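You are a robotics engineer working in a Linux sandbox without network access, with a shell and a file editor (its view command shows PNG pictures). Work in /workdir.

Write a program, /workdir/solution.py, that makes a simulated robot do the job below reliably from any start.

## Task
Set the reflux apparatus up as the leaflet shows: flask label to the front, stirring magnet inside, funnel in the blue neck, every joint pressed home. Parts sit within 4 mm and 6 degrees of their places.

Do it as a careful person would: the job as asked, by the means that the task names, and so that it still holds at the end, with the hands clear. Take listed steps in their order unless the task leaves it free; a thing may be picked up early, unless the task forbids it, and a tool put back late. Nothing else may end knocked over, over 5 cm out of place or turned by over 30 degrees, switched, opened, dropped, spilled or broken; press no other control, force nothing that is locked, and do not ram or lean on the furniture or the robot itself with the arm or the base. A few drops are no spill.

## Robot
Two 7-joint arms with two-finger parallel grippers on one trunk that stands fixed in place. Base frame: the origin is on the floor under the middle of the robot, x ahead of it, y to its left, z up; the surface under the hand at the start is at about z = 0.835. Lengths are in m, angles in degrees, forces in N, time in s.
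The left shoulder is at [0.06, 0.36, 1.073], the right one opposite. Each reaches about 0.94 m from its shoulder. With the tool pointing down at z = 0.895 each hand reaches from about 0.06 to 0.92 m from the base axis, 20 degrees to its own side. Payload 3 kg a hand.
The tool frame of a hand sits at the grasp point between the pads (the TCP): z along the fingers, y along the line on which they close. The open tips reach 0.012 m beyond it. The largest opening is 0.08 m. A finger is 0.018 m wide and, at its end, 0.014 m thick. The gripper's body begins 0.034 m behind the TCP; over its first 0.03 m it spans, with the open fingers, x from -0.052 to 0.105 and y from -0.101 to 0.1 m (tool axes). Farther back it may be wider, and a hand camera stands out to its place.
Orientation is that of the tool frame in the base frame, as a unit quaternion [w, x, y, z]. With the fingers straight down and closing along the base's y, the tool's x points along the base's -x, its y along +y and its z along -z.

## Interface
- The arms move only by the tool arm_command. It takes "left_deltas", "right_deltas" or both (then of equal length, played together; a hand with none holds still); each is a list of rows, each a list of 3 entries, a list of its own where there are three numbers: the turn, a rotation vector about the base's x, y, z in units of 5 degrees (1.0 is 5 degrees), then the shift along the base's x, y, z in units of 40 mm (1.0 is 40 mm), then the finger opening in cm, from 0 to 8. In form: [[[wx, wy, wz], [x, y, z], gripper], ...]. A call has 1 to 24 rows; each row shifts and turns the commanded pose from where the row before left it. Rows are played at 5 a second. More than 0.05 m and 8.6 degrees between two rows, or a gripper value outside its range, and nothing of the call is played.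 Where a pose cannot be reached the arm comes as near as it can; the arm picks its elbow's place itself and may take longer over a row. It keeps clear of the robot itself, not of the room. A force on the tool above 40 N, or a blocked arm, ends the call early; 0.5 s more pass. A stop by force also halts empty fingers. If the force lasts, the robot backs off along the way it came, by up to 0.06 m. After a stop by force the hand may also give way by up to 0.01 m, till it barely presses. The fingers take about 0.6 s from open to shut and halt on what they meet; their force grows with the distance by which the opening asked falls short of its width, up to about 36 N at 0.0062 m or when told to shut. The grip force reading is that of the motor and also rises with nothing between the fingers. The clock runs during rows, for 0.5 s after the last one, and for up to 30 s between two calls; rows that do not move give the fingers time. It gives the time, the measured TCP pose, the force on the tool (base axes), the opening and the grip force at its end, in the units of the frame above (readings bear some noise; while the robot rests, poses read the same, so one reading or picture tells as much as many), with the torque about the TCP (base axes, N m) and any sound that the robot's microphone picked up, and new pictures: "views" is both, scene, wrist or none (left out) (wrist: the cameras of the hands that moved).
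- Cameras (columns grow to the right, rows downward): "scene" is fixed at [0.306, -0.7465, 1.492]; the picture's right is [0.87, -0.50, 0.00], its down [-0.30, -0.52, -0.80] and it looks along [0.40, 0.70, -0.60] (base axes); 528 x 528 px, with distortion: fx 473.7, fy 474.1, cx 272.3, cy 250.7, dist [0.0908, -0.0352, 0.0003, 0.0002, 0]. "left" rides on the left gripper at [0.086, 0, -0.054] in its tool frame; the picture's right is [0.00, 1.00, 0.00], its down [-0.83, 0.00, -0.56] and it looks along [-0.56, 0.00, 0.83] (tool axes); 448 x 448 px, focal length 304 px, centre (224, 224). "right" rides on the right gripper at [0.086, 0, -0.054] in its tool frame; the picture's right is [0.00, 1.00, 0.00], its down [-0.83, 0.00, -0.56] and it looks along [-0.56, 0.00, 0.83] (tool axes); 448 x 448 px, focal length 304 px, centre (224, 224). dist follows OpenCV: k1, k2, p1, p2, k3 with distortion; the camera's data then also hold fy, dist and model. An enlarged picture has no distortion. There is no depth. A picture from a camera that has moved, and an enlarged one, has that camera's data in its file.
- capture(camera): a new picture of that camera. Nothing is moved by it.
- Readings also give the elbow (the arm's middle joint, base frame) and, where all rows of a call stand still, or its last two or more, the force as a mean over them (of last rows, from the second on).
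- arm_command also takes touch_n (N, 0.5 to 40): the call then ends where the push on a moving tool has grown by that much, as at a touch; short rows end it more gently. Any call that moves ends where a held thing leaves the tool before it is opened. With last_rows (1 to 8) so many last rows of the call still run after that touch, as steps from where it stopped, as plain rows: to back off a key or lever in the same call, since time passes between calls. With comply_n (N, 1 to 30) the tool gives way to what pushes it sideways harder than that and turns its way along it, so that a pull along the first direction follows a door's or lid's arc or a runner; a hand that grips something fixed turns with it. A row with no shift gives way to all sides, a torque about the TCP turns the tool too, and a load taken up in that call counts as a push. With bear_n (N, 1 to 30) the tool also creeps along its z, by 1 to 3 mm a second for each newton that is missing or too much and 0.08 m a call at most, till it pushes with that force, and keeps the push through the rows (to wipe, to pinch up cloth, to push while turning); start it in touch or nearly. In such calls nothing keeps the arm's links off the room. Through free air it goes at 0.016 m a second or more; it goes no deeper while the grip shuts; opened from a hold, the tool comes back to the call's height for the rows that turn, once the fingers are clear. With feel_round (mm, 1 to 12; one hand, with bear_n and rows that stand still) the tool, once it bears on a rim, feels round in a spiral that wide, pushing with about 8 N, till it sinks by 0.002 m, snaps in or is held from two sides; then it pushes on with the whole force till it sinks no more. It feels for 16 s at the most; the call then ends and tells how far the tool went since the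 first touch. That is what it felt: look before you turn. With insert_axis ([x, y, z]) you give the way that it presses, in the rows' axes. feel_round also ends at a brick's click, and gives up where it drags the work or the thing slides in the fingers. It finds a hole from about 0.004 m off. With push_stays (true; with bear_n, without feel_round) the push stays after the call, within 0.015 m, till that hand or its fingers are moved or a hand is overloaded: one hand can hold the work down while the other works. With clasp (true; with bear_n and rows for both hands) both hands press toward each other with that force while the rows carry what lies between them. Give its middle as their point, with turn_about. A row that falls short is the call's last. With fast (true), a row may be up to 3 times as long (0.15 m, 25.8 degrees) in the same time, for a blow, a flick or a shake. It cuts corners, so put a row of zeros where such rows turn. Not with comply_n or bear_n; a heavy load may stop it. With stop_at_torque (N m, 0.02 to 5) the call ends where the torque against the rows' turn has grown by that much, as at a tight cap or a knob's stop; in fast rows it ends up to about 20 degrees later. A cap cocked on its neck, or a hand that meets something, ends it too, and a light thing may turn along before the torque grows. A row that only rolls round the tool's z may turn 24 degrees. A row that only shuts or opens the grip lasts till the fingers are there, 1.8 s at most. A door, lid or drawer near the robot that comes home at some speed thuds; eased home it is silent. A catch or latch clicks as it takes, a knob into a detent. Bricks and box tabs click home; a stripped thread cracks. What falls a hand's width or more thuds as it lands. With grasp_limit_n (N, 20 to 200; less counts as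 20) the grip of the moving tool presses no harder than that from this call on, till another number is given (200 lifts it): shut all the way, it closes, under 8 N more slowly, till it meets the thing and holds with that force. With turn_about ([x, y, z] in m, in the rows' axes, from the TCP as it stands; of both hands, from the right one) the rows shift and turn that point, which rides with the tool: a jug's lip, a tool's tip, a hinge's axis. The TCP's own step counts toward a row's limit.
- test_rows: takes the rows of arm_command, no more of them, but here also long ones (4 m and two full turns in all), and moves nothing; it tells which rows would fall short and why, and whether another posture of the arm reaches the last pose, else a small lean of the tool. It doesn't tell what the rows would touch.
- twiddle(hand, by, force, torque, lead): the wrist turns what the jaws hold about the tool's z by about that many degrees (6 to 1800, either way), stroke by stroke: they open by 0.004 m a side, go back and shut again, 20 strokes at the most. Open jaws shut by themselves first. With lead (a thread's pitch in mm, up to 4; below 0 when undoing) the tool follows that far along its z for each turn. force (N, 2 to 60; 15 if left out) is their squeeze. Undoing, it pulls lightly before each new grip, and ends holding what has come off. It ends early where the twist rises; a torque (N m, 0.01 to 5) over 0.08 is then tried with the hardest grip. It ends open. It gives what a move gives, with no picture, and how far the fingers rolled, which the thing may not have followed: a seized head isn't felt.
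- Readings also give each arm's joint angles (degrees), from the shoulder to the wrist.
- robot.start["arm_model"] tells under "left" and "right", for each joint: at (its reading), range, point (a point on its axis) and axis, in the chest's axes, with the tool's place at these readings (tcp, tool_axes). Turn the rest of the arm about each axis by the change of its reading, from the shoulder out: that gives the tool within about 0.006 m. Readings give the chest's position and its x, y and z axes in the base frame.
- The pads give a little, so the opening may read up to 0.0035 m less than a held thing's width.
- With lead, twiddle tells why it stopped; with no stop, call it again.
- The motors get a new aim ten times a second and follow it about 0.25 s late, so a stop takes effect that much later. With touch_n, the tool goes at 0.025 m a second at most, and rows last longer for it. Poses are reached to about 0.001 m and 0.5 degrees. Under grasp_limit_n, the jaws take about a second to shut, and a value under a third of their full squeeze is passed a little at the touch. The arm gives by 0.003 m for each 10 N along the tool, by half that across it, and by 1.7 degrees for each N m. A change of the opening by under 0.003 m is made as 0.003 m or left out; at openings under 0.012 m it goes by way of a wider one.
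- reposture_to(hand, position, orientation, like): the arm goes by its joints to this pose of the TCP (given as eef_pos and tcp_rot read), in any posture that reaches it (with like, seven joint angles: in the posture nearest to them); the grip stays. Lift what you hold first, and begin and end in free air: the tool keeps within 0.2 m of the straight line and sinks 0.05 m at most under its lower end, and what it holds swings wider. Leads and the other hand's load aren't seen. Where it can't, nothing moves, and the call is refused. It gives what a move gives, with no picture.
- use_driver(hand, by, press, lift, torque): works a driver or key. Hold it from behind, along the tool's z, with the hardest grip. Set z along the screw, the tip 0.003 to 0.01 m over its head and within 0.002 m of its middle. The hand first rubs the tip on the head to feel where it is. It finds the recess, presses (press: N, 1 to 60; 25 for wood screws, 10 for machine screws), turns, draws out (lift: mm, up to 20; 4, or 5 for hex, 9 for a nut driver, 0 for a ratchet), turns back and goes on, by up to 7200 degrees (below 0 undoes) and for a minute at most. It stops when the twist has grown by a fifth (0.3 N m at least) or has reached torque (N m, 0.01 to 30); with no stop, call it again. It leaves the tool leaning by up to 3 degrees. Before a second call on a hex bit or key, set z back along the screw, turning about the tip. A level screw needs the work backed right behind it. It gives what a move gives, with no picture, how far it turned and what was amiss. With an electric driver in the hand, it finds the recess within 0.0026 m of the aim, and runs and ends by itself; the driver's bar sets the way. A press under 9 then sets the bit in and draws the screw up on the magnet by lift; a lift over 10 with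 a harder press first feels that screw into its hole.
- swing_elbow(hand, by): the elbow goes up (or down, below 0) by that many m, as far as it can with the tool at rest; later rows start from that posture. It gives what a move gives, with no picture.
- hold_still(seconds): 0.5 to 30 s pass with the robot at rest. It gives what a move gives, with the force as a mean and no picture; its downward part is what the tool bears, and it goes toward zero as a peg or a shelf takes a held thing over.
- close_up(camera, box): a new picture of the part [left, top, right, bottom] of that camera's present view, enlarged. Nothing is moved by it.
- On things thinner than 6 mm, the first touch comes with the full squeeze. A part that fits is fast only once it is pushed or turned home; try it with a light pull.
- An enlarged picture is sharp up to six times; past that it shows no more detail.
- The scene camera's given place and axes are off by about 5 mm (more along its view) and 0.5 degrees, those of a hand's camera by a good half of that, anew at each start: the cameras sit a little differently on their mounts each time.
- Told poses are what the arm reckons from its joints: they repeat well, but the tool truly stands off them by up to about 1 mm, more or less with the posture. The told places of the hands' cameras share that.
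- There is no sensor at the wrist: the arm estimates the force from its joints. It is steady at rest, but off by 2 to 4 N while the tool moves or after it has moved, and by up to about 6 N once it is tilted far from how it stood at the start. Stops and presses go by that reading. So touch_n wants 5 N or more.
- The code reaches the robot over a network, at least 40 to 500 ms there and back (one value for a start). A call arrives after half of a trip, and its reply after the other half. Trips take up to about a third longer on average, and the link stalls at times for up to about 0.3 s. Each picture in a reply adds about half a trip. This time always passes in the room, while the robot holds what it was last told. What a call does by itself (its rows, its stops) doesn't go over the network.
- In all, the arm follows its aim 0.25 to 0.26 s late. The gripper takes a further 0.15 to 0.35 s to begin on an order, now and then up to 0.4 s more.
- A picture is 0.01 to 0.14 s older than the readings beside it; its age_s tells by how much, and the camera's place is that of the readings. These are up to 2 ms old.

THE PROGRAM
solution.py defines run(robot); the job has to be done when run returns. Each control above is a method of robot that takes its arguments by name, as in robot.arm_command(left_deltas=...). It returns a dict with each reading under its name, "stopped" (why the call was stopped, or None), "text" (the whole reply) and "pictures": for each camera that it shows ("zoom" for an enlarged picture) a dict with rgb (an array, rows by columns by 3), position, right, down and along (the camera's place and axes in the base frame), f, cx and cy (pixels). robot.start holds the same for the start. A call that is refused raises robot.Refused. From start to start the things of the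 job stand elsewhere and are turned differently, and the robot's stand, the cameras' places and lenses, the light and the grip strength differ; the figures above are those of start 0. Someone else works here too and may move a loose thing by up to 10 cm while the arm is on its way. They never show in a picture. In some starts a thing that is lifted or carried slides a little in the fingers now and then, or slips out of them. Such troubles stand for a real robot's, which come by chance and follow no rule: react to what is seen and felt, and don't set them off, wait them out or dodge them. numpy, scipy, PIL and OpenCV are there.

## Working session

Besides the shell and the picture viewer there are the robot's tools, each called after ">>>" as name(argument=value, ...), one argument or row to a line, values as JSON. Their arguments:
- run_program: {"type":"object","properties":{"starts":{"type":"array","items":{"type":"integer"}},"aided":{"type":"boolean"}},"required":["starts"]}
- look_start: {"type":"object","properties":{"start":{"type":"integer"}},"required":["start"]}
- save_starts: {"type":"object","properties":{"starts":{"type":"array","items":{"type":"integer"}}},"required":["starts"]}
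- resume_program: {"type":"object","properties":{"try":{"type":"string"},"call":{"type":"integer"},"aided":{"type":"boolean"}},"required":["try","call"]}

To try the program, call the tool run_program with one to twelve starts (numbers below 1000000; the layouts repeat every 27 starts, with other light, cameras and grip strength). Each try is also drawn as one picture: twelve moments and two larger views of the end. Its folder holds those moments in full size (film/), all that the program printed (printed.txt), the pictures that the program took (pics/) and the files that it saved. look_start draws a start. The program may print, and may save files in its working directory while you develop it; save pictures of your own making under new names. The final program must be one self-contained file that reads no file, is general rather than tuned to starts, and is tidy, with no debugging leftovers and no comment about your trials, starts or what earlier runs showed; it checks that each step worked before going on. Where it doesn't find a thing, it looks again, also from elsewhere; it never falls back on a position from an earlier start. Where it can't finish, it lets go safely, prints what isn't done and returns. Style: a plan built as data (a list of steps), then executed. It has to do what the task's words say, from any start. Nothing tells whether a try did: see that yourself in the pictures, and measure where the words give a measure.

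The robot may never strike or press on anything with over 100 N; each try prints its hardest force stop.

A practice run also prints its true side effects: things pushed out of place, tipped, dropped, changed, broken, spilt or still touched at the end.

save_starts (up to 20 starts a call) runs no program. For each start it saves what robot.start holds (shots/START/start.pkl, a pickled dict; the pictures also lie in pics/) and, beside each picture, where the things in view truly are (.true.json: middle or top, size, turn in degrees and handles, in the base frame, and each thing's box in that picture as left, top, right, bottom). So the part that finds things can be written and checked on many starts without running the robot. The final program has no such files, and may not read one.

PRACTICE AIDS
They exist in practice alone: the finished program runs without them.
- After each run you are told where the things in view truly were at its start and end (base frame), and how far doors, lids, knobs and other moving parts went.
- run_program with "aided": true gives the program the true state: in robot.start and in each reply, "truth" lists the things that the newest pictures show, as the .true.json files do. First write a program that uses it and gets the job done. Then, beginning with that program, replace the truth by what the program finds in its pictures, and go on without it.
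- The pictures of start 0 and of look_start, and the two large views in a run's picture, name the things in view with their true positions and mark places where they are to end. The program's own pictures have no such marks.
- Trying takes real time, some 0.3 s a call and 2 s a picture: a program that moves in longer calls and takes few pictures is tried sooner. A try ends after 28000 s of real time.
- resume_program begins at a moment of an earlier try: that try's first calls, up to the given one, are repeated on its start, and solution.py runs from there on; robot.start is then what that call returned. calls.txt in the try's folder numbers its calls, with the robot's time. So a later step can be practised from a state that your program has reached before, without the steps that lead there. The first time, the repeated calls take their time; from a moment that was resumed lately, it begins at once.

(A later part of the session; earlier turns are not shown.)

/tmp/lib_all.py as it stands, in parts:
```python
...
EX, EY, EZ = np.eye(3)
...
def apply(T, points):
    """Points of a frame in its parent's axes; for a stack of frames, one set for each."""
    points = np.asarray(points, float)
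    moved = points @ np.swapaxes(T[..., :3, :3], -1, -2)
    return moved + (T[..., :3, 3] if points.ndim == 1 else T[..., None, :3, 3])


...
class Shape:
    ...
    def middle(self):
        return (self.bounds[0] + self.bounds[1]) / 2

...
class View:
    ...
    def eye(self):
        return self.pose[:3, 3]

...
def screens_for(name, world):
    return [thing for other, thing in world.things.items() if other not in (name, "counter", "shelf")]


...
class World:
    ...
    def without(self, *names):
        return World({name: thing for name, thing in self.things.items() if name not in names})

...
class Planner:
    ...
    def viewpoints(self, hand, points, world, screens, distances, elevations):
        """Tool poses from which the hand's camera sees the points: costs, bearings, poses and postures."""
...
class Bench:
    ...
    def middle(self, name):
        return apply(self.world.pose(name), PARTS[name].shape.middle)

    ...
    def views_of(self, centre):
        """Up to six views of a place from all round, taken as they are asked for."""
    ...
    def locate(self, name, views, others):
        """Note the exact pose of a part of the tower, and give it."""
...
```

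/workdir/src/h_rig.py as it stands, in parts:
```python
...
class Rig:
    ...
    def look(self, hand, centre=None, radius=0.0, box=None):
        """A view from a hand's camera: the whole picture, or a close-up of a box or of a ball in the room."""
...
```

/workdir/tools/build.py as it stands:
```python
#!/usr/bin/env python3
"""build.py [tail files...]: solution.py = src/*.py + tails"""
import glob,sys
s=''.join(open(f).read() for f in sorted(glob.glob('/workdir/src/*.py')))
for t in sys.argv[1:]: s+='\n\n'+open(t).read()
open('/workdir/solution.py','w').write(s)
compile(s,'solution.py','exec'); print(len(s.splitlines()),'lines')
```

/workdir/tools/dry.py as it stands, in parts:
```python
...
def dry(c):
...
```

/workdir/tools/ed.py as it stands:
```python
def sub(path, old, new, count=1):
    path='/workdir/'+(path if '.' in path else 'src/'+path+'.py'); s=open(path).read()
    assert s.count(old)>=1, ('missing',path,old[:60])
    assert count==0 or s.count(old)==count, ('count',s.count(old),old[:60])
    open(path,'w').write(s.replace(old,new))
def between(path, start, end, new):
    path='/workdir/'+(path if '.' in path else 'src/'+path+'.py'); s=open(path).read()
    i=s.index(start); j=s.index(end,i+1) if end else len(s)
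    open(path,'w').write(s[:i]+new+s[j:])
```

```bash
cd /workdir && grep -n "def work_on" -A75 src/j_job.py; grep -n "def locate" -A45 src/i_bench.py; cat runs/039_start64/calls.txt | tail -18 | cut -c1-220; cat runs/039_start64/log.txt | cut -c1-200
```

```text
420:    def work_on(self, name, work):
421-        """Take hold of a part of the tower, work on it and let go. Gives whether the fingers could get at it.
422-
423-        work takes the hand and the force that its tool bears idle.
424-        """
425-        holds = self.planner.holds(name, self.world.pose(name), grasps_of(name), self.world, 0.01)
426-        for hold in list(filter(centred, holds))[:12:4]:
427-            hand = hold.hand
428-            try:
429-                self.park(OTHER[hand])
430-                self.rig.grip(hand, hold.opening)
431-                self.go(hand, shifted(hold.tool, hold.away), hold.q)
432-            except NoWay:
433-                continue
434-            arrived, before = self.creep(hand, hold.tool, 2 * MM), self.world.pose(name)
435-            if arrived:
436-                idle = self.rig.force(hand)
437-                self.rig.grip(hand, 0, grasp_limit_n=200)
438-                work(hand, idle)
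439-                self.rig.grip(hand, hold.opening)
440-            self.rig.move(hand, self.world.pose(name) @ inverse(before) @ shifted(hold.tool, hold.away), 0.01)
441-            if arrived:
442-                return True
443-        return False
444-
445-    def square_up(self):
446-        """Where the work has turned the tower, take it by the condenser and turn its front back toward the robot."""
447-        def turn_back(hand, _):
448-            self.rig.move(hand, change @ self.rig.aim[hand], 0.005, rest=2)
449-            self.put("flask", change @ flask)
450-
451-        for _ in range(3):
452-            flask = self.world.pose("flask")
453-            error = angle_about(EZ, flask[:3, 0], -EX)
454-            if abs(error) < 3.5:
455-                return
456-            change = turned_about(np.eye(4), turn(EZ, np.clip(error, -12, 12)), flask[:3, 3])
457-            self.work_on("condenser", turn_back)
458-            self.locate("flask", list(itertools.islice(self.views_of(self.middle("flask")), 3)), screens_for("flask", self.world))
459-        raise Trouble("the apparatus stays turned aside")
460-
461-    def block_goal(self):
462-        """The place for the block, its front toward the robot, for which the fewest parts have to be moved first.
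463-
464-        Gives its pose, the zones to keep free and the parts that lie in its way or that the tower would hem in.
465-        """
466-        start, room = self.world.pose("block")[:3, 3], self.world.pose("racks")[:3, 3]
467-        order = [name for name in ORDER if name in self.loose()]
468-        picks = {name: self.planner.picks(name, self.world.pose(name), self.world.without("block", *order[:k]))
469-                 for k, name in enumerate(order)}
470-        options = []
471-        for X, Y in grid(0.01, 0.15, 0.24, 0.37, 0.02):
472-            goal = frame(turn(EZ, 180), room + (X, Y, 0))
473-            lane = np.linspace(start, goal[:3, 3], 12) + 0.02 * EZ
474-            zones = {"lane": (Balls(lane, np.r_[np.full(11, 0.095), 0.11]), np.eye(4))}
475-            tower, blockers = World().plus("block", goal), []
476-            for name in ORDER:
477-                if name in picks:
478-                    skin = self.world.skin(name)
479-                    roomy = norm(skin - lane[-1]).min() > 0.17
480-                    if World(zones).clearance(skin) < 0 or not (self.planner.any_free(picks[name], tower) if picks[name] else roomy):
481-                        blockers.append(name)
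482-                tower.put(name, seat_in(tower, name))
483-            tight = self.world.only("racks", "leaflet").clearance(lane[3:], 0.075) < 0
484-            options.append((len(blockers) + 5 * tight + 8 * abs(goal[0, 3] - 0.68) + 4 * abs(goal[1, 3]), goal, zones, blockers))
485-        return min(options, key=lambda option: option[0])[1:]
486-
487-    def set_up(self, name):
488-        """Clear the way for the block and the arm, and drag the block by its rim to where both hands can work on it."""
489-        self.site, zones, blockers = self.block_goal()
490-        strokes = (self.planner.haul(self.world.pose(name), self.site, self.world.without(*gone))
491-                   for gone in (blockers, self.loose()))
492-        for stroke in itertools.islice(filter(None, strokes), 1):
493-            sweep = {"arm": (Balls(*self.rig.arms[stroke.hand].balls(stroke.q)), np.eye(4)),
494-                     "hand": (hand_shape(round(RIM_OPENING / MM)), stroke.tools[0])}
495-            blockers += [other for other in self.loose()
265:    def locate(self, name, views, others):
266-        """Note the exact pose of a part of the tower, and give it."""
267-        fit_from = functools.partial(fit_upright, name, views=views, others=others, shift=3 * MM)
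268-        fit = fit_from(self.world.pose(name))
269-        if name == "flask":
270-            fit = best_roll(name, fit, views, self.world, fit_from)
271-        if fit.quality < FAINT:
272-            raise Unseen(f"the {name} is not where it was")
273-        self.put(name, fit.pose)
274-        return fit.pose
275-
276-    def observe(self, name, stations, mouth):
277-        """Measure with the other hand's camera how the held part stands over its host. Gives whether that part shows well."""
278-        hand, host, groups = OTHER[self.held.hand], PARTS[name].host, []
279-        shape, T = PARTS[name].shape, self.held_pose()
280-        low, high = mouth - 0.04 * EZ, apply(T, shape.bounds[1] * EZ)
281-        radius = max(norm(high - low) / 2 + 0.01, 0.085 * (host in ("block", "flask")))
282-        for tool, q in stations:
283-            self.barred.append(q)
284-            self.go(hand, tool, q)
285-            self.barred.pop()
286-            groups.append([self.rig.look(hand, (low + high) / 2, radius)])
287-            if radius > 0.07 and name != "flask":
288-                groups[-1].append(self.rig.look(hand, mouth + 0.01 * EZ, 0.035))
289-        views = [view for group in groups for view in group]
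290-        others = [*screens_for(host, self.world), (shape, T)]
291-        place = self.locate(host, views, others)
292-        for group in groups:
293-            offset = fit_pose(PARTS[host].shape, place, group[-1:], [MM, MM, 0.01 * MM], 0.01, others,
294-                              group[0].pose[:3, :3]).pose[:3, 3] - place[:3, 3]
295-            for view in group:
296-                view.pose = shifted(view.pose, -offset)
297-        if name not in SOFT:
298-            views.append(self.look_at(self.held.hand, name, T))
299-        return self.fit_held(views) > PLAUSIBLE
1260 1935.9 s arm_command
1261 1937.7 s arm_command
1262 1939.8 s arm_command
1263 1943.3 s arm_command
1264 1944.2 s reposture_to
1265 1945.0 s arm_command
1266 1949.0 s arm_command
1267 1950.8 s arm_command
1268 1953.2 s arm_command
1269 1955.0 s arm_command
1270 1957.1 s arm_command
1271 1959.1 s arm_command
1272 1960.8 s reposture_to
1273 1962.4 s reposture_to
1274 1963.9 s reposture_to
1275 1965.5 s reposture_to
1276 1966.6 s reposture_to
1277 1967.5 s arm_command
[1262 1940s c2] STEP label still to the front
[1268 1953s c4]   HEARD pop
[1269 1955s c4]   HEARD snap
[1271 1959s c5] !! Unseen the flask is not where it was
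[1271 1959s c5] STEP every joint pressed home
[1277 1968s c5] END real 1094s open 0 rss 143
```

```bash
cd /workdir && sed -n 1,135p src/i_bench.py; grep -n "def viewpoints" -A40 src/g_plan.py
```

```text
# ---------------------------------------------------------------- keeping track of things

PARK = {hand: frame(DOWN, (0.40, 0.42 * SIDE[hand], 1.2)) for hand in HANDS}
STATIONS = {hand: [frame(turn(EZ, yaw) @ DOWN, (x, y, 1.14)) for x, y, yaw in stations] for hand, stations in (
    ("right", [(0.56, -0.50, 0), (0.56, -0.22, 0), (0.69, -0.10, -90), (0.70, -0.36, -90), (0.70, -0.40, 0),
               (0.70, -0.58, 90), (0.70, -0.30, 90), (0.69, -0.12, 20)]),
    ("left", [(0.56, 0.27, 0), (0.56, 0.0, 0), (0.69, 0.08, 90), (0.70, 0.22, 0), (0.70, 0.36, -90), (0.69, 0.10, -90)]))}
SURE, PLAUSIBLE, FAINT = 0.42, 0.28, 0.21
SOFT = ("sleeve", "bung")

Held = collections.namedtuple("Held", "hand name grasp width")


def best_fit(name, T, views, world, fit_from, slips=()):
    """The best fit from a pose and its look-alikes. fit_from takes a pose and how much wider to search, 0 to 1.

    Where that is not sure, wider searches have their say, and those from the poses that a slip would give.
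    """
    fit, flipped = fit_from(T, 0), variants(name, T)[1:]
    rivals = [fit_from(start, 0) for start in flipped]
    if name == "flask" or better(fit, rivals, 0).quality < SURE + 0.1:
        fit = better(fit, [fit_from(T, 1), *(fit_from(start, 0.3) for start in slips)], 0.04)
        rivals += [fit_from(start, 1) for start in flipped]
    fit = better(fit, rivals, 0.08)
    return best_roll(name, fit, views, world, lambda start: fit_from(start, 0))


class Bench:
    """Knows where things are, looks for them again when they have moved, and takes the arms past them."""

    def __init__(self, robot):
        self.rig = Rig(robot)
        self.planner = Planner(self.rig.arms)
        self.world = World()
        self.tower = ["block"]
        self.lost = set()
        self.held = None
        self.barred = []

    def loose(self):
        return [name for name in PARTS if name in self.world.things and name not in self.tower]

    def middle(self, name):
        return apply(self.world.pose(name), PARTS[name].shape.middle)

    def held_pose(self):
        return self.rig.tool(self.held.hand) @ inverse(self.held.grasp)

    def put(self, name, T):
        """Note a part's pose; the whole tower goes along with any of its parts."""
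        if name in self.tower and name in self.world.things:
            change = T @ inverse(self.world.pose(name))
            for other in self.tower:
                self.world.put(other, change @ self.world.pose(other))
        self.world.put(name, T)

    def around(self, hand):
        """All that a hand has to keep clear of."""
        world = self.world.joined(self.rig.body(OTHER[hand]))
        return world.plus(self.held.name, self.held_pose()) if self.held and self.held.hand != hand else world

    def go(self, hand, tool, q):
        """Take a hand, and what it holds, to a pose with about this posture."""
        load = None
        if self.held and self.held.hand == hand:
            skin = PARTS[self.held.name].shape.skin(0.008)
            load = apply(inverse(self.held.grasp), skin[::1 + len(skin) // 200])
        path = self.planner.route(hand, self.rig.joints(hand), self.rig.arms[hand].follow(q, tool)[0],
                                  self.around(hand).joined(TRUNK), self.rig.width(hand), load)
        if path is None:
            raise NoWay(f"the {hand} hand finds no free way")
        self.rig.travel(hand, path, tool)
        self.rig.move(hand, tool)

    def reach(self, hand, tool):
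        """Take a hand to a pose in its easiest posture."""
        (q,), (cost,) = self.planner.postures(hand, self.around(hand), tool[None])
        if not np.isfinite(cost):
            raise NoWay(f"the {hand} hand cannot reach a pose")
        self.go(hand, tool, q)

    def park(self, hand):
        """Take a hand out of the way; the other one goes first where it bars that."""
        if separation(self.rig.tool(hand), PARK[hand])[0] > 0.02:
            try:
                self.reach(hand, PARK[hand])
            except NoWay:
                self.reach(OTHER[hand], PARK[OTHER[hand]])
                self.reach(hand, PARK[hand])

    def survey(self):
        """Look over the whole counter, set the cameras right and find the room and the parts."""
        views, close_ups = [], {hand: [] for hand in HANDS}
        for hand, stations in STATIONS.items():
            self.rig.move(OTHER[hand], PARK[OTHER[hand]], 0.04)
            for k, station in enumerate(stations):
                self.rig.move(hand, station, 0.04, rest=1)
                views.append((hand, self.rig.look(hand)))
                close_ups[hand] += [self.rig.look(hand, box=box) for box in FINGER_BOXES if k in (1, 2)]
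        self.rig.move(hand, PARK[hand], 0.04)
        self.rig.calibrate(views, close_ups)
        views = [view for _, view in views]
        racks = Search(views, World()).racks()
        if racks.quality < 0.3:
            raise Trouble("the racks are not to be seen")
        self.world = World({name: (shape, racks.pose) for name, shape in FURNITURE.items()})
        self.world.things["leaflet"] = (LEAFLET, Search(views, self.world).leaflet().pose)
        self.lost = set(PARTS)
        self.search(list(PARTS), views)
        self.find_lost()

    def search(self, names, views, last=None):
        """Search views for lost parts. One that shows faintly, or seems to lean, stays lost till a closer look agrees."""
        search = Search(views, self.world.without(*names, *(self.tower if "block" in names else ())))
        for name in names:
            known = self.world.pose(name) if name in self.world.things else None
            fit, merit = search.block(known) if name == "block" else search.part(name, last)
            again = known is not None and alike(PARTS[name], fit.pose, known, 0.025)
            settled = last is not None or at_rest(name, fit.pose, self.world) is not None
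            if (merit > SURE and settled) or (again and merit > FAINT and fit.quality > SURE):
                self.lost.discard(name)
            if name not in self.lost or (merit > FAINT and known is None):
                self.put(name, fit.pose)
                search.world.put(name, fit.pose)
                search.explain(name)

    def search_nearby(self):
        """Look for each lost part round the place where it last was. Those whose place it has taken are lost in turn."""
        for name in (name for name in PARTS if name in self.lost and name in self.world.things):
            last, views = self.world.pose(name), []
            for view in self.views_of(self.middle(name) * (1, 1, 0) + (TABLE + 0.03) * EZ):
                views.append(view)
                if len(views) in (3, 6):
383:    def viewpoints(self, hand, points, world, screens, distances, elevations):
384-        """Tool poses from which the hand's camera sees the points: costs, bearings, poses and postures."""
385-        target, cameras, bearings, costs = np.mean(points, 0), [], [], []
386-        for bearing, elevation in itertools.product(range(0, 360, 15), elevations):
387-            R = turn(EZ, bearing) @ turn(EY, elevation) @ axes_from(EX, -EY)
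388-            eye = target - distances[0] * R[:, 2]
389-            unseen = np.mean(first_hits(screens, eye, unit(points - eye)) < norm(points - eye) - 4 * MM)
390-            behind = target + R[:, 2] * (target[2] - TABLE) / -R[2, 2]
391-            glare = elevation < 10 or not on_counter(world, behind) or np.min(first_hits(
392-                [world.things[name] for name in ("leaflet", "balance", "racks")], target, R[None, :, 2])) < 9
393-            if unseen < 0.5:
394-                for distance, roll in itertools.product(distances, (0, 45, -45, 90, -90, 135, -135, 180)):
395-                    cameras.append(frame(R @ turn(EZ, roll), target - distance * R[:, 2]))
396-                    bearings.append(bearing)
397-                    costs.append(4 * unseen + 0.5 * glare + 2 * (distance - distances[0]))
398-        tools = np.reshape(cameras, (-1, 4, 4)) @ inverse(MOUNT)
399-        gap = world.joined(TRUNK).hand_gap(tools, 0.08)
400-        k = np.flatnonzero(gap > 0.018)
401-        q, strain = self.postures(hand, world, tools[k])
402-        fine = np.isfinite(strain)
403-        return (np.array(costs)[k] + strain)[fine], np.array(bearings)[k][fine], tools[k][fine], q[fine]
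404-
405-    def view_sets(self, hand, q_now, points, world, screens, pointer, barred):
406-        """Pairs of viewpoints that look from well apart, the best first.
407-
408-        pointer: None, or one more point that each of them should see, with the things that may hide it;
409-        barred: a list, which may grow meanwhile, of postures to which there is no way.
410-        """
411-        costs, bearings, tools, q = self.viewpoints(hand, points, world, screens, (0.24, 0.31), (5, 20, 35, 50))
412-        if pointer and len(tools):
413-            costs = costs + 0.8 * hidden(pointer[1], pointer[0], (tools @ MOUNT)[:, :3, 3])
414-        k = np.argsort(costs + 0.002 * abs(q - q_now).max(1))[:400]
415-        costs, bearings, tools, q = costs[k], bearings[k], tools[k], q[k]
416-        apart = abs(np.sin(np.radians(bearings[:, None] - bearings)))
417-        total = (costs[:, None] + costs + 2.5 * (1 - apart) + 0.004 * abs(q[:, None] - q).max(2)
418-                 + 0.002 * abs(q - q_now).max(1)[:, None] + np.where(apart < 0.45, np.inf, 0))
419-        for _ in range(12):
420-            for posture in barred:
421-                near = abs(q - posture).max(1) < 35
422-                total[near], total[:, near] = np.inf, np.inf
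423-            if not np.isfinite(total).any():
```

```bash
cd /workdir && sed -n 135,208p src/i_bench.py; grep -n "def secure" -A32 src/j_job.py | head -90; grep -n "def attempt" -A28 src/j_job.py
```

```text
                if len(views) in (3, 6):
                    self.search([name], views, last)
                if name not in self.lost:
                    self.lost |= {other for other in self.loose()
                                  if other != name and self.world.only(other).clearance(self.world.skin(name)) < -6 * MM}
                    break

    def find_lost(self):
        """Look for the lost parts nearby, and then all over the counter. What is not found is struck off."""
        self.search_nearby()
        if self.lost:
            self.world = self.world.without(*(self.lost - {"block"}))
            self.search([name for name in PARTS if name in self.lost], list(self.views_of_all()))
            self.search_nearby()
            self.world, self.lost = self.world.without(*(self.lost - {"block"})), self.lost & {"block"}

    def find(self, name):
        """Make sure that the block and a part are known."""
        self.lost |= {name, "block"} - set(self.world.things) - {self.held and self.held.name}
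        self.find_lost()
        if self.lost or not (self.held or name in self.world.things):
            raise Trouble(f"the {'block' if self.lost else name} is not to be found")

    def free_hands(self):
        return [hand for hand in HANDS if not (self.held and self.held.hand == hand)]

    def views_of(self, centre):
        """Up to six views of a place from all round, taken as they are asked for."""
        hand = max(self.free_hands(), key=lambda hand: SIDE[hand] * centre[1])
        if not self.held:
            self.park(OTHER[hand])
        self.rig.grip(hand, OPEN)
        world, taken = self.around(hand), []
        costs, bearings, tools, q = self.planner.viewpoints(hand, centre + 0.03 * np.vstack([np.eye(3), -np.eye(3)[:2]]), world,
                                                            screens_for(None, world.without(*self.lost)), (0.28, 0.34), (45, 65))
        while len(taken) < 6 and len(costs) and np.isfinite(costs.min()):
            crowding = sum(ramp(abs(wrap(bearings - bearing)), 110, 0) for bearing in taken)
            k = np.argmin(costs + 3 * crowding + 0.004 * abs(q - self.rig.joints(hand)).max(1))
            costs[abs(q - q[k]).max(1) < 25] = np.inf
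            with contextlib.suppress(NoWay):
                self.go(hand, tools[k], q[k])
                taken.append(bearings[k])
                yield self.rig.look(hand)

    def views_of_all(self):
        """Views of the whole counter, each from a little beside the survey's station."""
        for hand in self.free_hands():
            if not self.held:
                self.park(OTHER[hand])
            self.rig.grip(hand, OPEN)
            for station in STATIONS[hand]:
                station = shifted(station, self.planner.rng.uniform(-0.03, 0.03, 3))
                if self.around(hand).hand_gap(station[None], OPEN)[0] > 0.018:
                    with contextlib.suppress(NoWay):
                        self.reach(hand, station)
                        yield self.rig.look(hand)

    def look_at(self, hand, name, T):
        """A close view of a part at a pose."""
        shape = PARTS[name].shape
        return self.rig.look(hand, apply(T, shape.middle), shape.extent + 0.015)

    def confirm(self, hand, name, shift=2.5 * MM, earlier=()):
        """See that a part, unless it is hidden, is in its place, and note its exact pose; else it is lost. Gives the views."""
        T = self.world.pose(name)
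        views = [*earlier, self.look_at(hand, name, T)]
        fit = best_fit(name, T, views, self.world, lambda start, wide: refit(name, start, views, self.world, shift + 4 * MM * wide))
        if len(fit.by_view) and (fit.quality < FAINT or fit.by_view[-1] < FAINT):
            self.lost.add(name)
            raise Trouble(f"the {name} is not where it was")
        if fit.quality > PLAUSIBLE:
            self.put(name, fit.pose)
        return views

389:    def secure(self):
390-        """While a joint is open, press the doubtful ones again, the lowest first. One that stays silent is locked.
391-
392-        Where the fingers cannot get at the flask, it is pressed by way of the condenser, once that is in.
393-        """
394-        for _ in range(20):
395-            if self.open_joints() <= 0:
396-                self.doubtful = set()
397-                return
398-            names, since = sorted(self.doubtful, key=lambda name: (len(bearers(name)), ORDER.index(name)))[:1], len(self.rig.clicks)
399-            if not names:
400-                break
401-            if not self.press_again(names[0]) and names == ["flask"]:
402-                if "condenser" not in self.tower:
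403-                    return
404-                names.append("condenser")
405-                self.press_again("condenser")
406-            heard = self.rig.clicks[since:]
407-            if 1 not in heard:
408-                self.doubtful -= set(names)
409-            if -1 in heard:
410-                self.doubtful |= {"flask", *bearers(names[-1])[:-1]}
411-        raise Trouble("a joint has not been heard to snap home")
412-
413:    def secure_all(self):
414-        self.doubtful |= set(self.tower) - set(UNLOCKED)
415-        self.secure()
416-
417-    def press_again(self, name):
418-        return self.work_on(name, lambda hand, idle: self.press(hand, idle, len(self.rig.clicks)))
419-
420-    def work_on(self, name, work):
421-        """Take hold of a part of the tower, work on it and let go. Gives whether the fingers could get at it.
422-
423-        work takes the hand and the force that its tool bears idle.
424-        """
425-        holds = self.planner.holds(name, self.world.pose(name), grasps_of(name), self.world, 0.01)
426-        for hold in list(filter(centred, holds))[:12:4]:
427-            hand = hold.hand
428-            try:
429-                self.park(OTHER[hand])
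430-                self.rig.grip(hand, hold.opening)
431-                self.go(hand, shifted(hold.tool, hold.away), hold.q)
432-            except NoWay:
433-                continue
434-            arrived, before = self.creep(hand, hold.tool, 2 * MM), self.world.pose(name)
435-            if arrived:
436-                idle = self.rig.force(hand)
437-                self.rig.grip(hand, 0, grasp_limit_n=200)
438-                work(hand, idle)
439-                self.rig.grip(hand, hold.opening)
440-            self.rig.move(hand, self.world.pose(name) @ inverse(before) @ shifted(hold.tool, hold.away), 0.01)
441-            if arrived:
442-                return True
443-        return False
444-
445-    def square_up(self):
537:    def attempt(self, step):
538-        """Carry a step out, starting over after each trouble. Gives the last trouble if it was not done."""
539-        for _ in range(step.tries):
540-            try:
541-                self.check_grip()
542-                if self.held and self.held.name != step.part:
543-                    self.put_down()
544-                if step.part:
545-                    self.find(step.part)
546-                return step.action(self, *filter(None, [step.part]))
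547-            except SETBACKS as trouble:
548-                last = trouble
549-        return last
550-
551-    def withdraw(self):
552-        """Put down what is held, and take the hands away."""
553-        with contextlib.suppress(*SETBACKS):
554-            self.check_grip()
555-            if self.held:
556-                self.put_down()
557-        if self.held:
558-            hand = self.held.hand
559-            self.creep(hand, shifted(self.rig.aim[hand], (TABLE - self.rig.aim[hand][2, 3]) * EZ), 0)
560-            self.rig.grip(hand, self.held.width + WIDE)
561-            self.rig.move(hand, backed(self.rig.aim[hand], HOVER), 0.01)
562-            self.held = None
563-        for hand in HANDS:
564-            with contextlib.suppress(*SETBACKS):
565-                self.park(hand)
```

```bash
cd /workdir && grep -n "def screens_for" -A10 src/*.py; sed -n 250,300p src/j_job.py; sed -n 423,432p src/g_plan.py
```

```text
src/d_find.py:432:def screens_for(name, world):
src/d_find.py-433-    return [thing for other, thing in world.things.items() if other not in (name, "counter", "shelf")]
src/d_find.py-434-
src/d_find.py-435-
src/d_find.py-436-def fit_part(name, T, views, world, shift, tilt=None):
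src/d_find.py-437-    """Fit a part near a pose, free in all directions."""
src/d_find.py-438-    shape = PARTS[name].shape
src/d_find.py-439-    tilt = tilt or min(1.3 * np.degrees(shift / shape.extent), 14)
src/d_find.py-440-    return fit_pose(shape, T, views, shift, [tilt, tilt, roll_error(name, tilt)], screens_for(name, world),
src/d_find.py-441-                    T[:3, :3], shape.middle * EZ)
src/d_find.py-442-
    def set_right(self, way):
        """Set the held part straight over its seat by the other hand's camera. Gives its hold there, or None if unseen."""
        name, misses = self.held.name, []
        self.rig.grip(OTHER[way.hand], OPEN)
        for stations in self.stations(name, way, self.mouth(name)):
            try:
                for _ in range(4):
                    seen, misses = self.observe(name, stations, self.mouth(name)), []
                    self.check_grip()
                    if not seen:
                        break
                    stations.reverse()
                    distance, angle = separation(self.held_pose(), shifted(self.seat_for_held(), way.rise * EZ))
                    hold = self.hover(way.rise)
                    if distance < 4 * MM and angle < 3:
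                        return hold
            except NoWay:
                continue
            except Unseen as miss:
                self.barred += [q for _, q in stations[:1]]
                misses.append(miss)
                if len(misses) == 2:
                    break
        if misses:
            self.lost.add("block")
            raise misses[-1]
        return None

    def hover(self, rise):
        """Set the held part straight over its seat, from close by. Gives its hold at the seat."""
        (hand, name, grasp, width), seat = self.held, self.seat_for_held()
        ways = self.planner.holds(name, seat, only(grasp, width), self.world, rise, [hand], -MM)
        distance, angle = separation(self.held_pose(), shifted(seat, rise * EZ))
        if not ways or distance > 0.08 or angle > 25:
            raise Replan
        self.rig.move(hand, shifted(ways[0].tool, rise * EZ), 0.01, rest=1)
        return ways[0]

    def mouth(self, name):
        """The middle of the opening that takes a part."""
        return seat_in(self.world, name)[:3, 3] + (PARTS[name].dip - 0.012 * (name == "magnet")) * EZ

    def open_joints(self):
        """How many of the tower's joints have not snapped home, or have popped since."""
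        return sum(name not in UNLOCKED for name in self.tower) - sum(self.rig.clicks)

    def insert(self, hold):
        """Find the mouth with the held part's tip, and lower it onto its seat. Gives the force that the tool bears idle."""
        rig, hand, name = self.rig, self.held.hand, self.held.name
        gate, dip, stalls = rig.aim[hand], PARTS[name].dip, 0
        idle = rig.sink(hand, shifted(hold.tool, (dip + 2 * MM) * EZ), inverse(self.held.grasp)[:3, 3])
            if not np.isfinite(total).any():
                return
            i, j = np.unravel_index(total.argmin(), total.shape)
            yield [(tools[i], q[i]), (tools[j], q[j])]
            total[np.ix_(abs(q - q[i]).max(1) < 40, abs(q - q[j]).max(1) < 40)] = np.inf

    def route(self, hand, start, goal, world, opening, load=None):
        """Postures that lead from one posture to another, with the load (points in tool axes) kept low."""
        arm = self.arms[hand]
        point = np.zeros(3) if load is None else load.mean(0)
```

```bash
cd /workdir && grep -n "def stations" -A22 src/*.py
```

```text
src/i_bench.py:244:    def stations(self, name, hold, mouth):
src/i_bench.py-245-        """Pairs of viewpoints from which the other hand sees a held part and its host."""
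src/i_bench.py-246-        hand, shape, T = OTHER[self.held.hand], PARTS[name].shape, self.held_pose()
src/i_bench.py-247-        tip = apply(T, shape.bounds[0] * EZ) if name != "magnet" else T[:3, 3]
src/i_bench.py-248-        points = np.array([mouth, mouth + 4 * MM * EZ, tip, tip + 8 * MM * EZ, apply(T, shape.middle)])
src/i_bench.py-249-        screens = screens_for(name, self.around(hand).without(PARTS[name].host))
src/i_bench.py-250-        pointer = None if PARTS[name].pointer is None else (apply(T, PARTS[name].pointer), [*screens, (shape, T)])
src/i_bench.py-251-        return self.planner.view_sets(hand, self.rig.joints(hand), points, self.in_the_way(hold), screens, pointer, self.barred)
src/i_bench.py-252-
src/i_bench.py-253-    def watch_flask(self, hold, place):
src/i_bench.py-254-        """Bring the free hand's camera to where it sees a place in the flask from above. Gives whether it came there."""
src/i_bench.py-255-        hand = OTHER[hold.hand]
src/i_bench.py-256-        screens = [*screens_for("flask", self.around(hand).without("block")), (NECKS, self.world.pose("flask"))]
src/i_bench.py-257-        points = place + 0.012 * np.array([EX, -EX, EY, -EY, 0 * EZ])
src/i_bench.py-258-        costs, _, tools, q = self.planner.viewpoints(hand, points, self.in_the_way(hold), screens, (0.3, 0.36), (52, 44))
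src/i_bench.py-259-        for k in np.argsort(costs + 0.004 * abs(q - self.rig.joints(hand)).max(1))[:40:5]:
src/i_bench.py-260-            with contextlib.suppress(NoWay):
src/i_bench.py-261-                self.go(hand, tools[k], q[k])
src/i_bench.py-262-                return True
src/i_bench.py-263-        return False
src/i_bench.py-264-
src/i_bench.py-265-    def locate(self, name, views, others):
src/i_bench.py-266-        """Note the exact pose of a part of the tower, and give it."""
```

```bash
cd /workdir && cat > /tmp/e2.py <<'EOF'
exec(open('/workdir/tools/ed.py').read())
sub('i_bench','''    def views_of(self, centre):
        """Up to six views of a place from all round, taken as they are asked for."""''','''    def views_of(self, centre, subject=None):
        """Up to six views of a place from all round, taken as they are asked for; low and close ones of a subject there."""''')
sub('i_bench','''        costs, bearings, tools, q = self.planner.viewpoints(hand, centre + 0.03 * np.vstack([np.eye(3), -np.eye(3)[:2]]), world,
                                                            screens_for(None, world.without(*self.lost)), (0.28, 0.34), (45, 65))
''','''        points, screens = centre + 0.03 * np.array([EX, EY, EZ, -EX, -EY]), screens_for(subject, world.without(*self.lost))
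        elevations = (20, 35) if subject else (45, 65)
        costs, bearings, tools, q = self.planner.viewpoints(hand, points, world, screens, (0.28, 0.34), elevations)
''')
sub('i_bench','''                taken.append(bearings[k])
                yield self.rig.look(hand)
''','''                taken.append(bearings[k])
                yield self.rig.look(hand, centre, 0.085) if subject else self.rig.look(hand)
''')
sub('j_job','''            self.locate("flask", list(itertools.islice(self.views_of(self.middle("flask")), 3)), screens_for("flask", self.world))
''','''            views = itertools.islice(self.views_of(apply(flask, 0.075 * EZ), "flask"), 3)
            self.locate("flask", list(views), screens_for("flask", self.world))
''')
EOF
python3 /tmp/e2.py; grep -n "def look" -A22 src/h_rig.py; python3 tools/build.py exp/tail.py
```

```text
155:    def look(self, hand, centre=None, radius=0.0, box=None):
156-        """A view from a hand's camera: the whole picture, or a close-up of a box or of a ball in the room."""
157-        if centre is not None:
158-            x, y, depth = apply(inverse(self.tool(hand) @ MOUNT), centre)
159-            half = int(np.clip(304 * radius / max(depth, 0.02), 38, 224))
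160-            u, v = np.clip(np.array([x, y]) * 304 / max(depth, 0.02) + 224, half, 448 - half).astype(int).tolist()
161-            box = [u - half, v - half, u + half, v + half] if half < 200 else None
162-        if box:
163-            picture = self.call("close_up", camera=hand, box=box)["pictures"]["zoom"]
164-        else:
165-            picture = self.call("capture", camera=hand)["pictures"][hand]
166-        fingers = hand_shape(round(self.width(hand) / MM), False), self.tool(hand)
167-        return View(picture, self.tool(hand)[:3, 3], self.lenses[hand], [fingers, *self.body(OTHER[hand]).values()])
168-
169-    def calibrate(self, views, close_ups):
170-        """Find how the hands' cameras truly sit, and set the given views (hand, view) right."""
171-        for hand in HANDS:
172-            self.lenses[hand].tcp = find_tcp([view for side, view in views if side == hand], close_ups[hand], self.width(hand))
173-        for hand, R in find_turns(views, self.lenses).items():
174-            self.lenses[hand].turn = R
175-        for hand, view in views:
176-            view.pose = self.lenses[hand].pose(view.told_axes, view.tcp)
3169 lines
```

>>> resume_program(
  try="runs/038_start64",
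  call=1262,
  aided=true,
)

```text
start 64: the program ran to its end; ended at 2049 s after 71 calls; force stops 0; side effects: none; picture: runs/040_start64/film.png
truly, at the start (base frame, m): heating block middle [0.823, -0.092, 0.864], turned 93.0 degrees; stirring magnet middle [0.632, -0.421, 0.868], turned -172.0 degrees; dial thermometer middle [0.853, 0.25, 0.852], turned -163.0 degrees; three-neck flask middle [0.793, 0.061, 0.884], turned -18.0 degrees; thermometer adaptor middle [0.584, -0.435, 0.845], turned -128.0 degrees; rubber sleeve middle [0.625, -0.294, 0.872], turned -59.0 degrees; stem thermometer middle [0.776, 0.251, 0.925], turned -90.0 degrees; dropping funnel middle [0.737, -0.202, 0.849], turned -82.0 degrees; funnel stopper middle [0.569, -0.227, 0.845], turned 157.0 degrees; coil condenser middle [0.821, -0.313, 0.848], turned 148.0 degrees; drying tube middle [0.629, -0.167, 0.847], turned -37.0 degrees; vented bung middle [0.698, -0.1, 0.845], turned 174.0 degrees; bench balance tare key middle [0.703, 0.471, 0.939], slid to -0.0 (shut 0.0, open 0.002); bench balance middle [0.83, 0.555, 0.918], turned -90.0 degrees
truly, at the end (base frame, m): heating block middle [0.757, -0.103, 0.864], turned -94.0 degrees; stirring magnet middle [0.757, -0.105, 0.851], turned 91.0 degrees; dial thermometer middle [0.698, -0.151, 0.886], turned 43.0 degrees; three-neck flask middle [0.759, -0.103, 0.911], turned -92.0 degrees; thermometer adaptor middle [0.757, -0.141, 0.968], turned -128.0 degrees; rubber sleeve middle [0.757, -0.141, 0.992], turned 98.0 degrees; stem thermometer middle [0.757, -0.141, 0.96], turned -42.0 degrees; dropping funnel middle [0.757, -0.065, 1.014], turned -93.0 degrees; funnel stopper middle [0.76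, -0.065, 1.08], turned -163.0 degrees; coil condenser middle [0.768, -0.103, 1.035], turned -86.0 degrees; drying tube middle [0.759, -0.103, 1.143], turned 165.0 degrees; vented bung middle [0.759, -0.103, 1.189], turned -178.0 degrees; bench balance tare key middle [0.703, 0.471, 0.939], slid to -0.0 (shut 0.0, open 0.002)
truly, parts that move: bench balance tare key slides from 0 (shut) to 2 (open) mm: -0 at the start, -0 to -0 on the way, -0 at the end; spares drawer slides from 0 (shut) to 350 (open) mm: 0 at the start, 0 to 0 on the way, 0 at the end
```

```bash
cd /workdir && cut -c1-190 runs/040_start64/log.txt | grep -v " gw "; grep -n "def press\b" -A22 src/j_job.py;  grep -n "def press(" -A22 src/j_job.py
```

```text
[1262 1940s c1] STEP label still to the front
[1268 1953s c3]   HEARD pop
[1269 1955s c3]   HEARD snap
[1293 1985s c5]   host flask q0.77 [0.8  0.78 0.71] [-0.3  0.1  0.3] 6.6d
[1302 2005s c9]   HEARD pop
[1303 2007s c9]   HEARD snap
[1328 2037s c10]   host flask q0.78 [0.82 0.81 0.69] [-0.6 -0.  -0. ] 2.0d
[1328 2037s c13] STEP every joint pressed home
[1333 2049s c13] END real 63s open 0 rss 152
318:    def press(self, hand, idle, since, gain=1):
319-        """Push down, harder and harder, till so many more joints are locked than before a given click, and ease off.
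320-
321-        Over a side neck the push leans toward the flask's foot. It ends early where a pop follows a snap.
322-        """
323-        rig = self.rig
324-        start, top = rig.aim[hand], rig.tool(hand)[2, 3]
325-        foot = seat_in(self.world, "flask")[:3, 3] - start[:3, 3]
326-        aside = np.hypot(*foot[:2]) > 0.02
327-        for _ in range(26):
328-            push, slid, heard = rig.force(hand)[2] - idle[2], top - rig.tool(hand)[2, 3], rig.clicks[since:]
329-            if sum(heard) >= gain or (1 in heard and heard[-1] < 0) or push > PRESS - 4 * aside or slid > 0.01:
330-                break
331-            lean = aside * LEAN * (push + 4) * foot / foot[2]
332-            if rig.give_way(hand, idle + lean, (2 if push < 9 else 1.3) * MM)["stopped"]:
333-                break
334-        rig.relax(hand, start)
335-
336-    def install(self, name):
337-        """Fetch a part and press it home in its host. One that is held off its axis is taken anew for the press."""
338-        hold = self.line_up(name)
339-        hand, gate, since = hold.hand, self.rig.aim[hold.hand], len(self.rig.clicks)
340-        try:
318:    def press(self, hand, idle, since, gain=1):
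319-        """Push down, harder and harder, till so many more joints are locked than before a given click, and ease off.
320-
321-        Over a side neck the push leans toward the flask's foot. It ends early where a pop follows a snap.
322-        """
323-        rig = self.rig
324-        start, top = rig.aim[hand], rig.tool(hand)[2, 3]
325-        foot = seat_in(self.world, "flask")[:3, 3] - start[:3, 3]
326-        aside = np.hypot(*foot[:2]) > 0.02
327-        for _ in range(26):
328-            push, slid, heard = rig.force(hand)[2] - idle[2], top - rig.tool(hand)[2, 3], rig.clicks[since:]
329-            if sum(heard) >= gain or (1 in heard and heard[-1] < 0) or push > PRESS - 4 * aside or slid > 0.01:
330-                break
331-            lean = aside * LEAN * (push + 4) * foot / foot[2]
332-            if rig.give_way(hand, idle + lean, (2 if push < 9 else 1.3) * MM)["stopped"]:
333-                break
334-        rig.relax(hand, start)
335-
336-    def install(self, name):
337-        """Fetch a part and press it home in its host. One that is held off its axis is taken anew for the press."""
338-        hold = self.line_up(name)
339-        hand, gate, since = hold.hand, self.rig.aim[hold.hand], len(self.rig.clicks)
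340-        try:
```

```bash
cd /workdir && grep -E "STEP|host flask|!!|HEARD|pressed|press_again|STOP" runs/038_start64/log.txt | cut -c1-140 | sed -n 1,120p; python3 - <<'EOF'
import pickle,glob,numpy as np,sys
sys.argv=['x']
exec(open('/workdir/tools/dry.py').read().split("if __name__")[0]) if 0 else None
EOF
```

```text
[0 0s c1] STEP find the parts
[55 97s c107] STEP set the heating block up
[205 363s c147] STEP flask into the block, label to the front
[307 535s c194]   HEARD snap
[308 537s c194]   pressed [1] locked 1 set() tip-seat [0.7 0.1 0.5] 0.6d
[311 542s c194] STEP dial thermometer into the block's well
[405 678s c218] STEP stirring magnet into the flask
[443 725s c221]   host flask q0.69 [0.75 0.63 0.68 0.59] [-0.2 -0.6 -0.4] 0.3d
[456 743s c226]   HEARD thud
[460 748s c226] STEP adaptor into the red neck
[536 861s c242]   host flask q0.67 [0.69 0.6  0.67 0.7 ] [0.4 0.3 0.2] 0.1d
[553 885s c246]   HEARD snap
[554 887s c246]   pressed [1] locked 2 set() tip-seat [ 0.1  0.6 -0.1] 0.5d
[557 892s c246] STEP sleeve onto the adaptor
[601 959s c258]   STOP arm_command stopped in row 3 ( TOUCH {'right': [-0.8, 0.3, -2.2]}
[607 983s c258]   HEARD snap
[608 984s c258]   HEARD pop
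[608 984s c258]   pressed [1, -1] locked 2 set() tip-seat [-3.9 -1.2 -0.2] 0.8d
[629 1021s c259]   HEARD snap
[630 1022s c259]   pressed [1] locked 3 {'sleeve', 'flask', 'adaptor'} 
[632 1026s c259]  press_again flask True
[632 1026s c259] STEP stem thermometer through the sleeve
[704 1125s c271]   HEARD snap, pop, pop
[705 1126s c271]   pressed [1, -1, -1] locked 2 set() tip-seat [-0.5 -0.   0.6] 0.1d
[734 1172s c272]   HEARD snap
[735 1174s c273]   pressed [1] locked 3 {'sleeve', 'flask', 'thermometer', 'adaptor'} 
[737 1178s c273]  press_again flask True
[757 1208s c274]   pressed [] locked 3 {'sleeve', 'flask', 'thermometer', 'adaptor'} 
[759 1212s c274]  press_again flask True
[778 1242s c277]   HEARD snap
[779 1244s c277]   pressed [1] locked 4 {'sleeve', 'thermometer', 'adaptor'} 
[781 1248s c277]  press_again adaptor True
[781 1248s c277] STEP funnel into the blue neck
[818 1297s c286]   host flask q0.63 [0.64 0.72 0.56 0.65] [ 4.6 -1.3  0.4] 6.1d
[830 1312s c293]   host flask q0.64 [0.58 0.64 0.65 0.72] [-0.1  0.1 -0.1] 0.2d
[844 1337s c301]   HEARD snap
[845 1338s c301]   pressed [1] locked 5 set() tip-seat [-0.   0.4  0.7] 0.3d
[848 1343s c301] STEP stopper into the funnel
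[938 1474s c320]   HEARD snap
[939 1476s c320]   HEARD pop
[939 1476s c320]   pressed [1, -1] locked 5 set() tip-seat [ 0.2  0.4 -0.7] 0.3d
[942 1481s c321]  press_again flask False
[942 1481s c321] STEP condenser into the middle neck
[1052 1642s c347]   host flask q0.66 [0.68 0.76 0.57 0.72] [-0.  -0.2 -0.6] 0.0d
[1066 1660s c354]   host flask q0.67 [0.57 0.72 0.69 0.76] [-0.   0.   0.1] 0.0d
[1078 1680s c360]   HEARD snap
[1081 1684s c360]   HEARD snap
[1082 1685s c360]   pressed [1, 1] locked 7 {'flask', 'funnel', 'stopper'} tip-seat [ 0.4  0.6 -0. ] 0.6d
[1085 1690s c360] STEP drying tube onto the condenser
[1146 1769s c369]   HEARD snap, pop
[1147 1770s c369]   pressed [1, -1] locked 7 set() tip-seat [ 0.9 -0.4  0.4] 0.5d
[1150 1775s c371]  press_again flask False
[1172 1811s c373]   HEARD snap
[1173 1813s c373]   pressed [1] locked 8 {'flask', 'drying tube', 'condenser'} 
[1175 1817s c373]  press_again condenser True
[1175 1817s c373] STEP bung into the drying tube
[1234 1892s c379]   HEARD snap, pop
[1235 1893s c379]   pressed [1, -1] locked 8 set() tip-seat [-0.2  0.1 -0.7] 0.1d
[1238 1898s c380]  press_again flask False
[1259 1934s c382]   HEARD snap
[1260 1936s c382]   pressed [1] locked 9 {'flask', 'bung', 'drying tube', 'condenser'} 
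[1262 1940s c382]  press_again condenser True
[1262 1940s c382] STEP every joint pressed home
```

```bash
cd /workdir; echo /workdir/runs/038_start61/ck_258.pkl > resume.txt
```

```text
(no output)
```

>>> resume_program(
  try="runs/038_start61",
  call=258,
  aided=true,
)

```text
start 61: the program ran to its end; ended at 1334 s after 474 calls; force stops 0; side effects: none; picture: runs/041_start61/film.png
truly, at the start (base frame, m): heating block middle [0.743, -0.03, 0.864], turned -90.0 degrees; stirring magnet middle [0.625, -0.39, 0.868], turned -90.0 degrees; dial thermometer middle [0.898, 0.124, 0.852], turned -63.0 degrees; three-neck flask middle [0.697, 0.14, 0.884], turned -25.0 degrees; thermometer adaptor middle [0.625, -0.118, 0.845], turned -86.0 degrees; rubber sleeve middle [0.621, -0.333, 0.872], turned -98.0 degrees; stem thermometer middle [0.776, 0.301, 0.925], turned -90.0 degrees; dropping funnel middle [0.739, -0.136, 0.85], turned -107.0 degrees; funnel stopper middle [0.782, -0.225, 0.845], turned -88.0 degrees; coil condenser middle [0.857, -0.19, 0.848], turned -179.0 degrees; drying tube middle [0.684, -0.4, 0.847], turned 97.0 degrees; vented bung middle [0.604, -0.077, 0.845], turned 46.0 degrees; leaflet middle [1.009, -0.23, 0.968], turned -90.0 degrees
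truly, at the end (base frame, m): heating block middle [0.678, 0.047, 0.864], turned -91.0 degrees; stirring magnet middle [0.625, -0.39, 0.868], turned -90.0 degrees; dial thermometer middle [0.954, 0.199, 0.845], turned -178.0 degrees; three-neck flask middle [0.822, 0.116, 0.877], turned 14.0 degrees; thermometer adaptor middle [0.625, -0.118, 0.845], turned -86.0 degrees; rubber sleeve middle [0.621, -0.333, 0.872], turned -98.0 degrees; stem thermometer middle [0.776, 0.301, 0.925], turned -90.0 degrees; dropping funnel middle [0.813, -0.36, 0.85], turned -180.0 degrees; funnel stopper middle [0.782, -0.225, 0.845], turned -88.0 degrees; coil condenser middle [0.857, -0.19, 0.848], turned -179.0 degrees; drying tube middle [0.684, -0.4, 0.847], turned 97.0 degrees; vented bung middle [0.603, -0.076, 0.845], turned 78.0 degrees; bench balance tare key middle [0.703, 0.521, 0.939], slid to -0.0 (shut 0.0, open 0.002)
truly, parts that move: weighing drawer slides from 0 (shut) to 350 (open) mm: 0 at the start, 0 to 0 on the way, 0 at the end; spares drawer slides from 0 (shut) to 350 (open) mm: 0 at the start, 0 to 0 on the way, 0 at the end; bench balance tare key slides from 0 (shut) to 2 (open) mm: -0 at the start, -0 to -0 on the way, -0 at the end
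Not done, because the fingers cannot get at the flask: flask
```

```bash
cd /workdir; cut -c1-170 runs/041_start61/log.txt | grep -v " gw " | grep -v refit
```

```text
[258 471s c1] STEP flask into the block, label to the front
[334 563s c23]   search flask 14 q0.49 m0.34 [826.5 153.9 883.1] [ 0.76 -0.64 -0.08] -135 err[6 0 6]
[359 618s c29]   search flask 3 q0.70 m0.47 [821.6 153.  877.2] [ 0.61 -0.67 -0.43] 132 err[ 1 -1  0]
[370 634s c33]   search dial 3 q0.82 m0.72 [953.8 199.4 845.2] [-0.05  0.98  0.17] -89 err[0 0 0]
[370 634s c39]  nudge flask left 4.94 6 0.0mm 75.0d
[394 681s c50]   search flask 3 q0.70 m0.50 [821.6 153.3 875.7] [ 0.61 -0.67 -0.42] 133 err[ 1 -1  0]
[394 681s c52]  nudge flask left 4.94 6 0.0mm 75.0d
[417 731s c61]   search flask 3 q0.71 m0.51 [821.5 153.1 876.2] [ 0.59 -0.68 -0.42] 131 err[2 0 0]
[417 731s c64]  nudge flask left 4.94 6 0.0mm 75.0d
[442 781s c73]   search flask 3 q0.68 m0.51 [821.1 152.9 876.1] [ 0.59 -0.69 -0.43] 130 err[1 0 0]
[442 781s c74]  nudge flask left 4.94 6 0.0mm 75.0d
[465 827s c85]   search flask 3 q0.70 m0.52 [819.2 150.3 876.1] [ 0.51 -0.75 -0.42] 124 err[ 1 -1  0]
[465 827s c88]  nudge flask left 4.94 6 0.0mm 75.0d
[489 878s c98]   search flask 3 q0.69 m0.52 [823.1 144.9 876.8] [ 0.48 -0.77 -0.43] 123 err[1 0 0]
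[489 878s c100]  nudge flask left 4.92 6 0.0mm 75.0d
[512 926s c110]   search flask 3 q0.71 m0.51 [820.8 142.9 876.1] [ 0.4  -0.81 -0.43] 117 err[1 0 0]
[512 926s c113]  nudge flask left 3.92 5 0.0mm 60.0d
[536 974s c120]   search flask 3 q0.71 m0.51 [822.9 133.9 877.2] [ 0.37 -0.82 -0.43] 115 err[ 1 -1  0]
[536 974s c121]  nudge flask left 4.90 6 0.0mm 75.0d
[560 1019s c127]   search flask 3 q0.69 m0.49 [822.9 131.9 877.2] [ 0.34 -0.83 -0.43] 112 err[1 0 0]
[560 1019s c128]  nudge flask left 4.89 6 0.0mm 75.0d
[584 1061s c132]   search flask 3 q0.70 m0.50 [823.  128.9 877. ] [ 0.31 -0.85 -0.43] 111 err[1 0 0]
[584 1061s c133]  nudge flask left 3.87 5 0.0mm 60.0d
[608 1102s c138]   search flask 3 q0.69 m0.51 [823.5 121.9 877. ] [ 0.29 -0.85 -0.43] 109 err[0 0 0]
[608 1102s c138] !! Trouble the flask cannot be taken in a fitting grasp
[608 1102s c139]  nudge flask left 4.83 6 0.0mm 75.0d
[631 1144s c143]   search flask 3 q0.68 m0.49 [822.5 120.6 877. ] [ 0.25 -0.87 -0.43] 106 err[0 0 0]
[631 1144s c144]  nudge flask left 3.83 5 0.0mm 60.0d
[655 1186s c150]   search flask 3 q0.69 m0.48 [822.6 115.2 877. ] [ 0.22 -0.88 -0.43] 103 err[ 1 -1  0]
[655 1186s c152] !! Hemmed the fingers cannot get at the flask
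[668 1206s c158]   search flask 3 q0.70 m0.48 [822.8 115.3 877. ] [ 0.21 -0.88 -0.43] 105 err[ 1 -1  0]
[668 1206s c162] !! Hemmed the fingers cannot get at the flask
[679 1227s c167]   search flask 3 q0.71 m0.52 [822.6 115.1 876.8] [ 0.22 -0.87 -0.43] 103 err[ 1 -1  0]
[679 1227s c171] !! Hemmed the fingers cannot get at the flask
[692 1249s c178]   search flask 3 q0.70 m0.51 [822.6 115.1 876.9] [ 0.22 -0.88 -0.43] 103 err[ 1 -1  0]
[692 1249s c181] !! Hemmed the fingers cannot get at the flask
[703 1271s c188]   search flask 3 q0.71 m0.50 [822.7 115.1 876.9] [ 0.22 -0.87 -0.43] 103 err[ 1 -1  0]
[703 1271s c192] !! Hemmed the fingers cannot get at the flask
[715 1295s c200]   search flask 3 q0.70 m0.50 [822.6 115.1 876.9] [ 0.22 -0.87 -0.43] 103 err[ 1 -1  0]
[715 1295s c204] !! Hemmed the fingers cannot get at the flask
[726 1318s c210]   search flask 3 q0.71 m0.52 [822.6 115.2 876.9] [ 0.22 -0.87 -0.43] 103 err[ 1 -1  0]
[726 1318s c213] !! Hemmed the fingers cannot get at the flask
[726 1318s c213] !! Not done, because the fingers cannot get at the flask: flask into the block, label to the front; dial thermometer into the block's well; stirring magn
[732 1334s c213] END real 776s open 0 rss 285
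```

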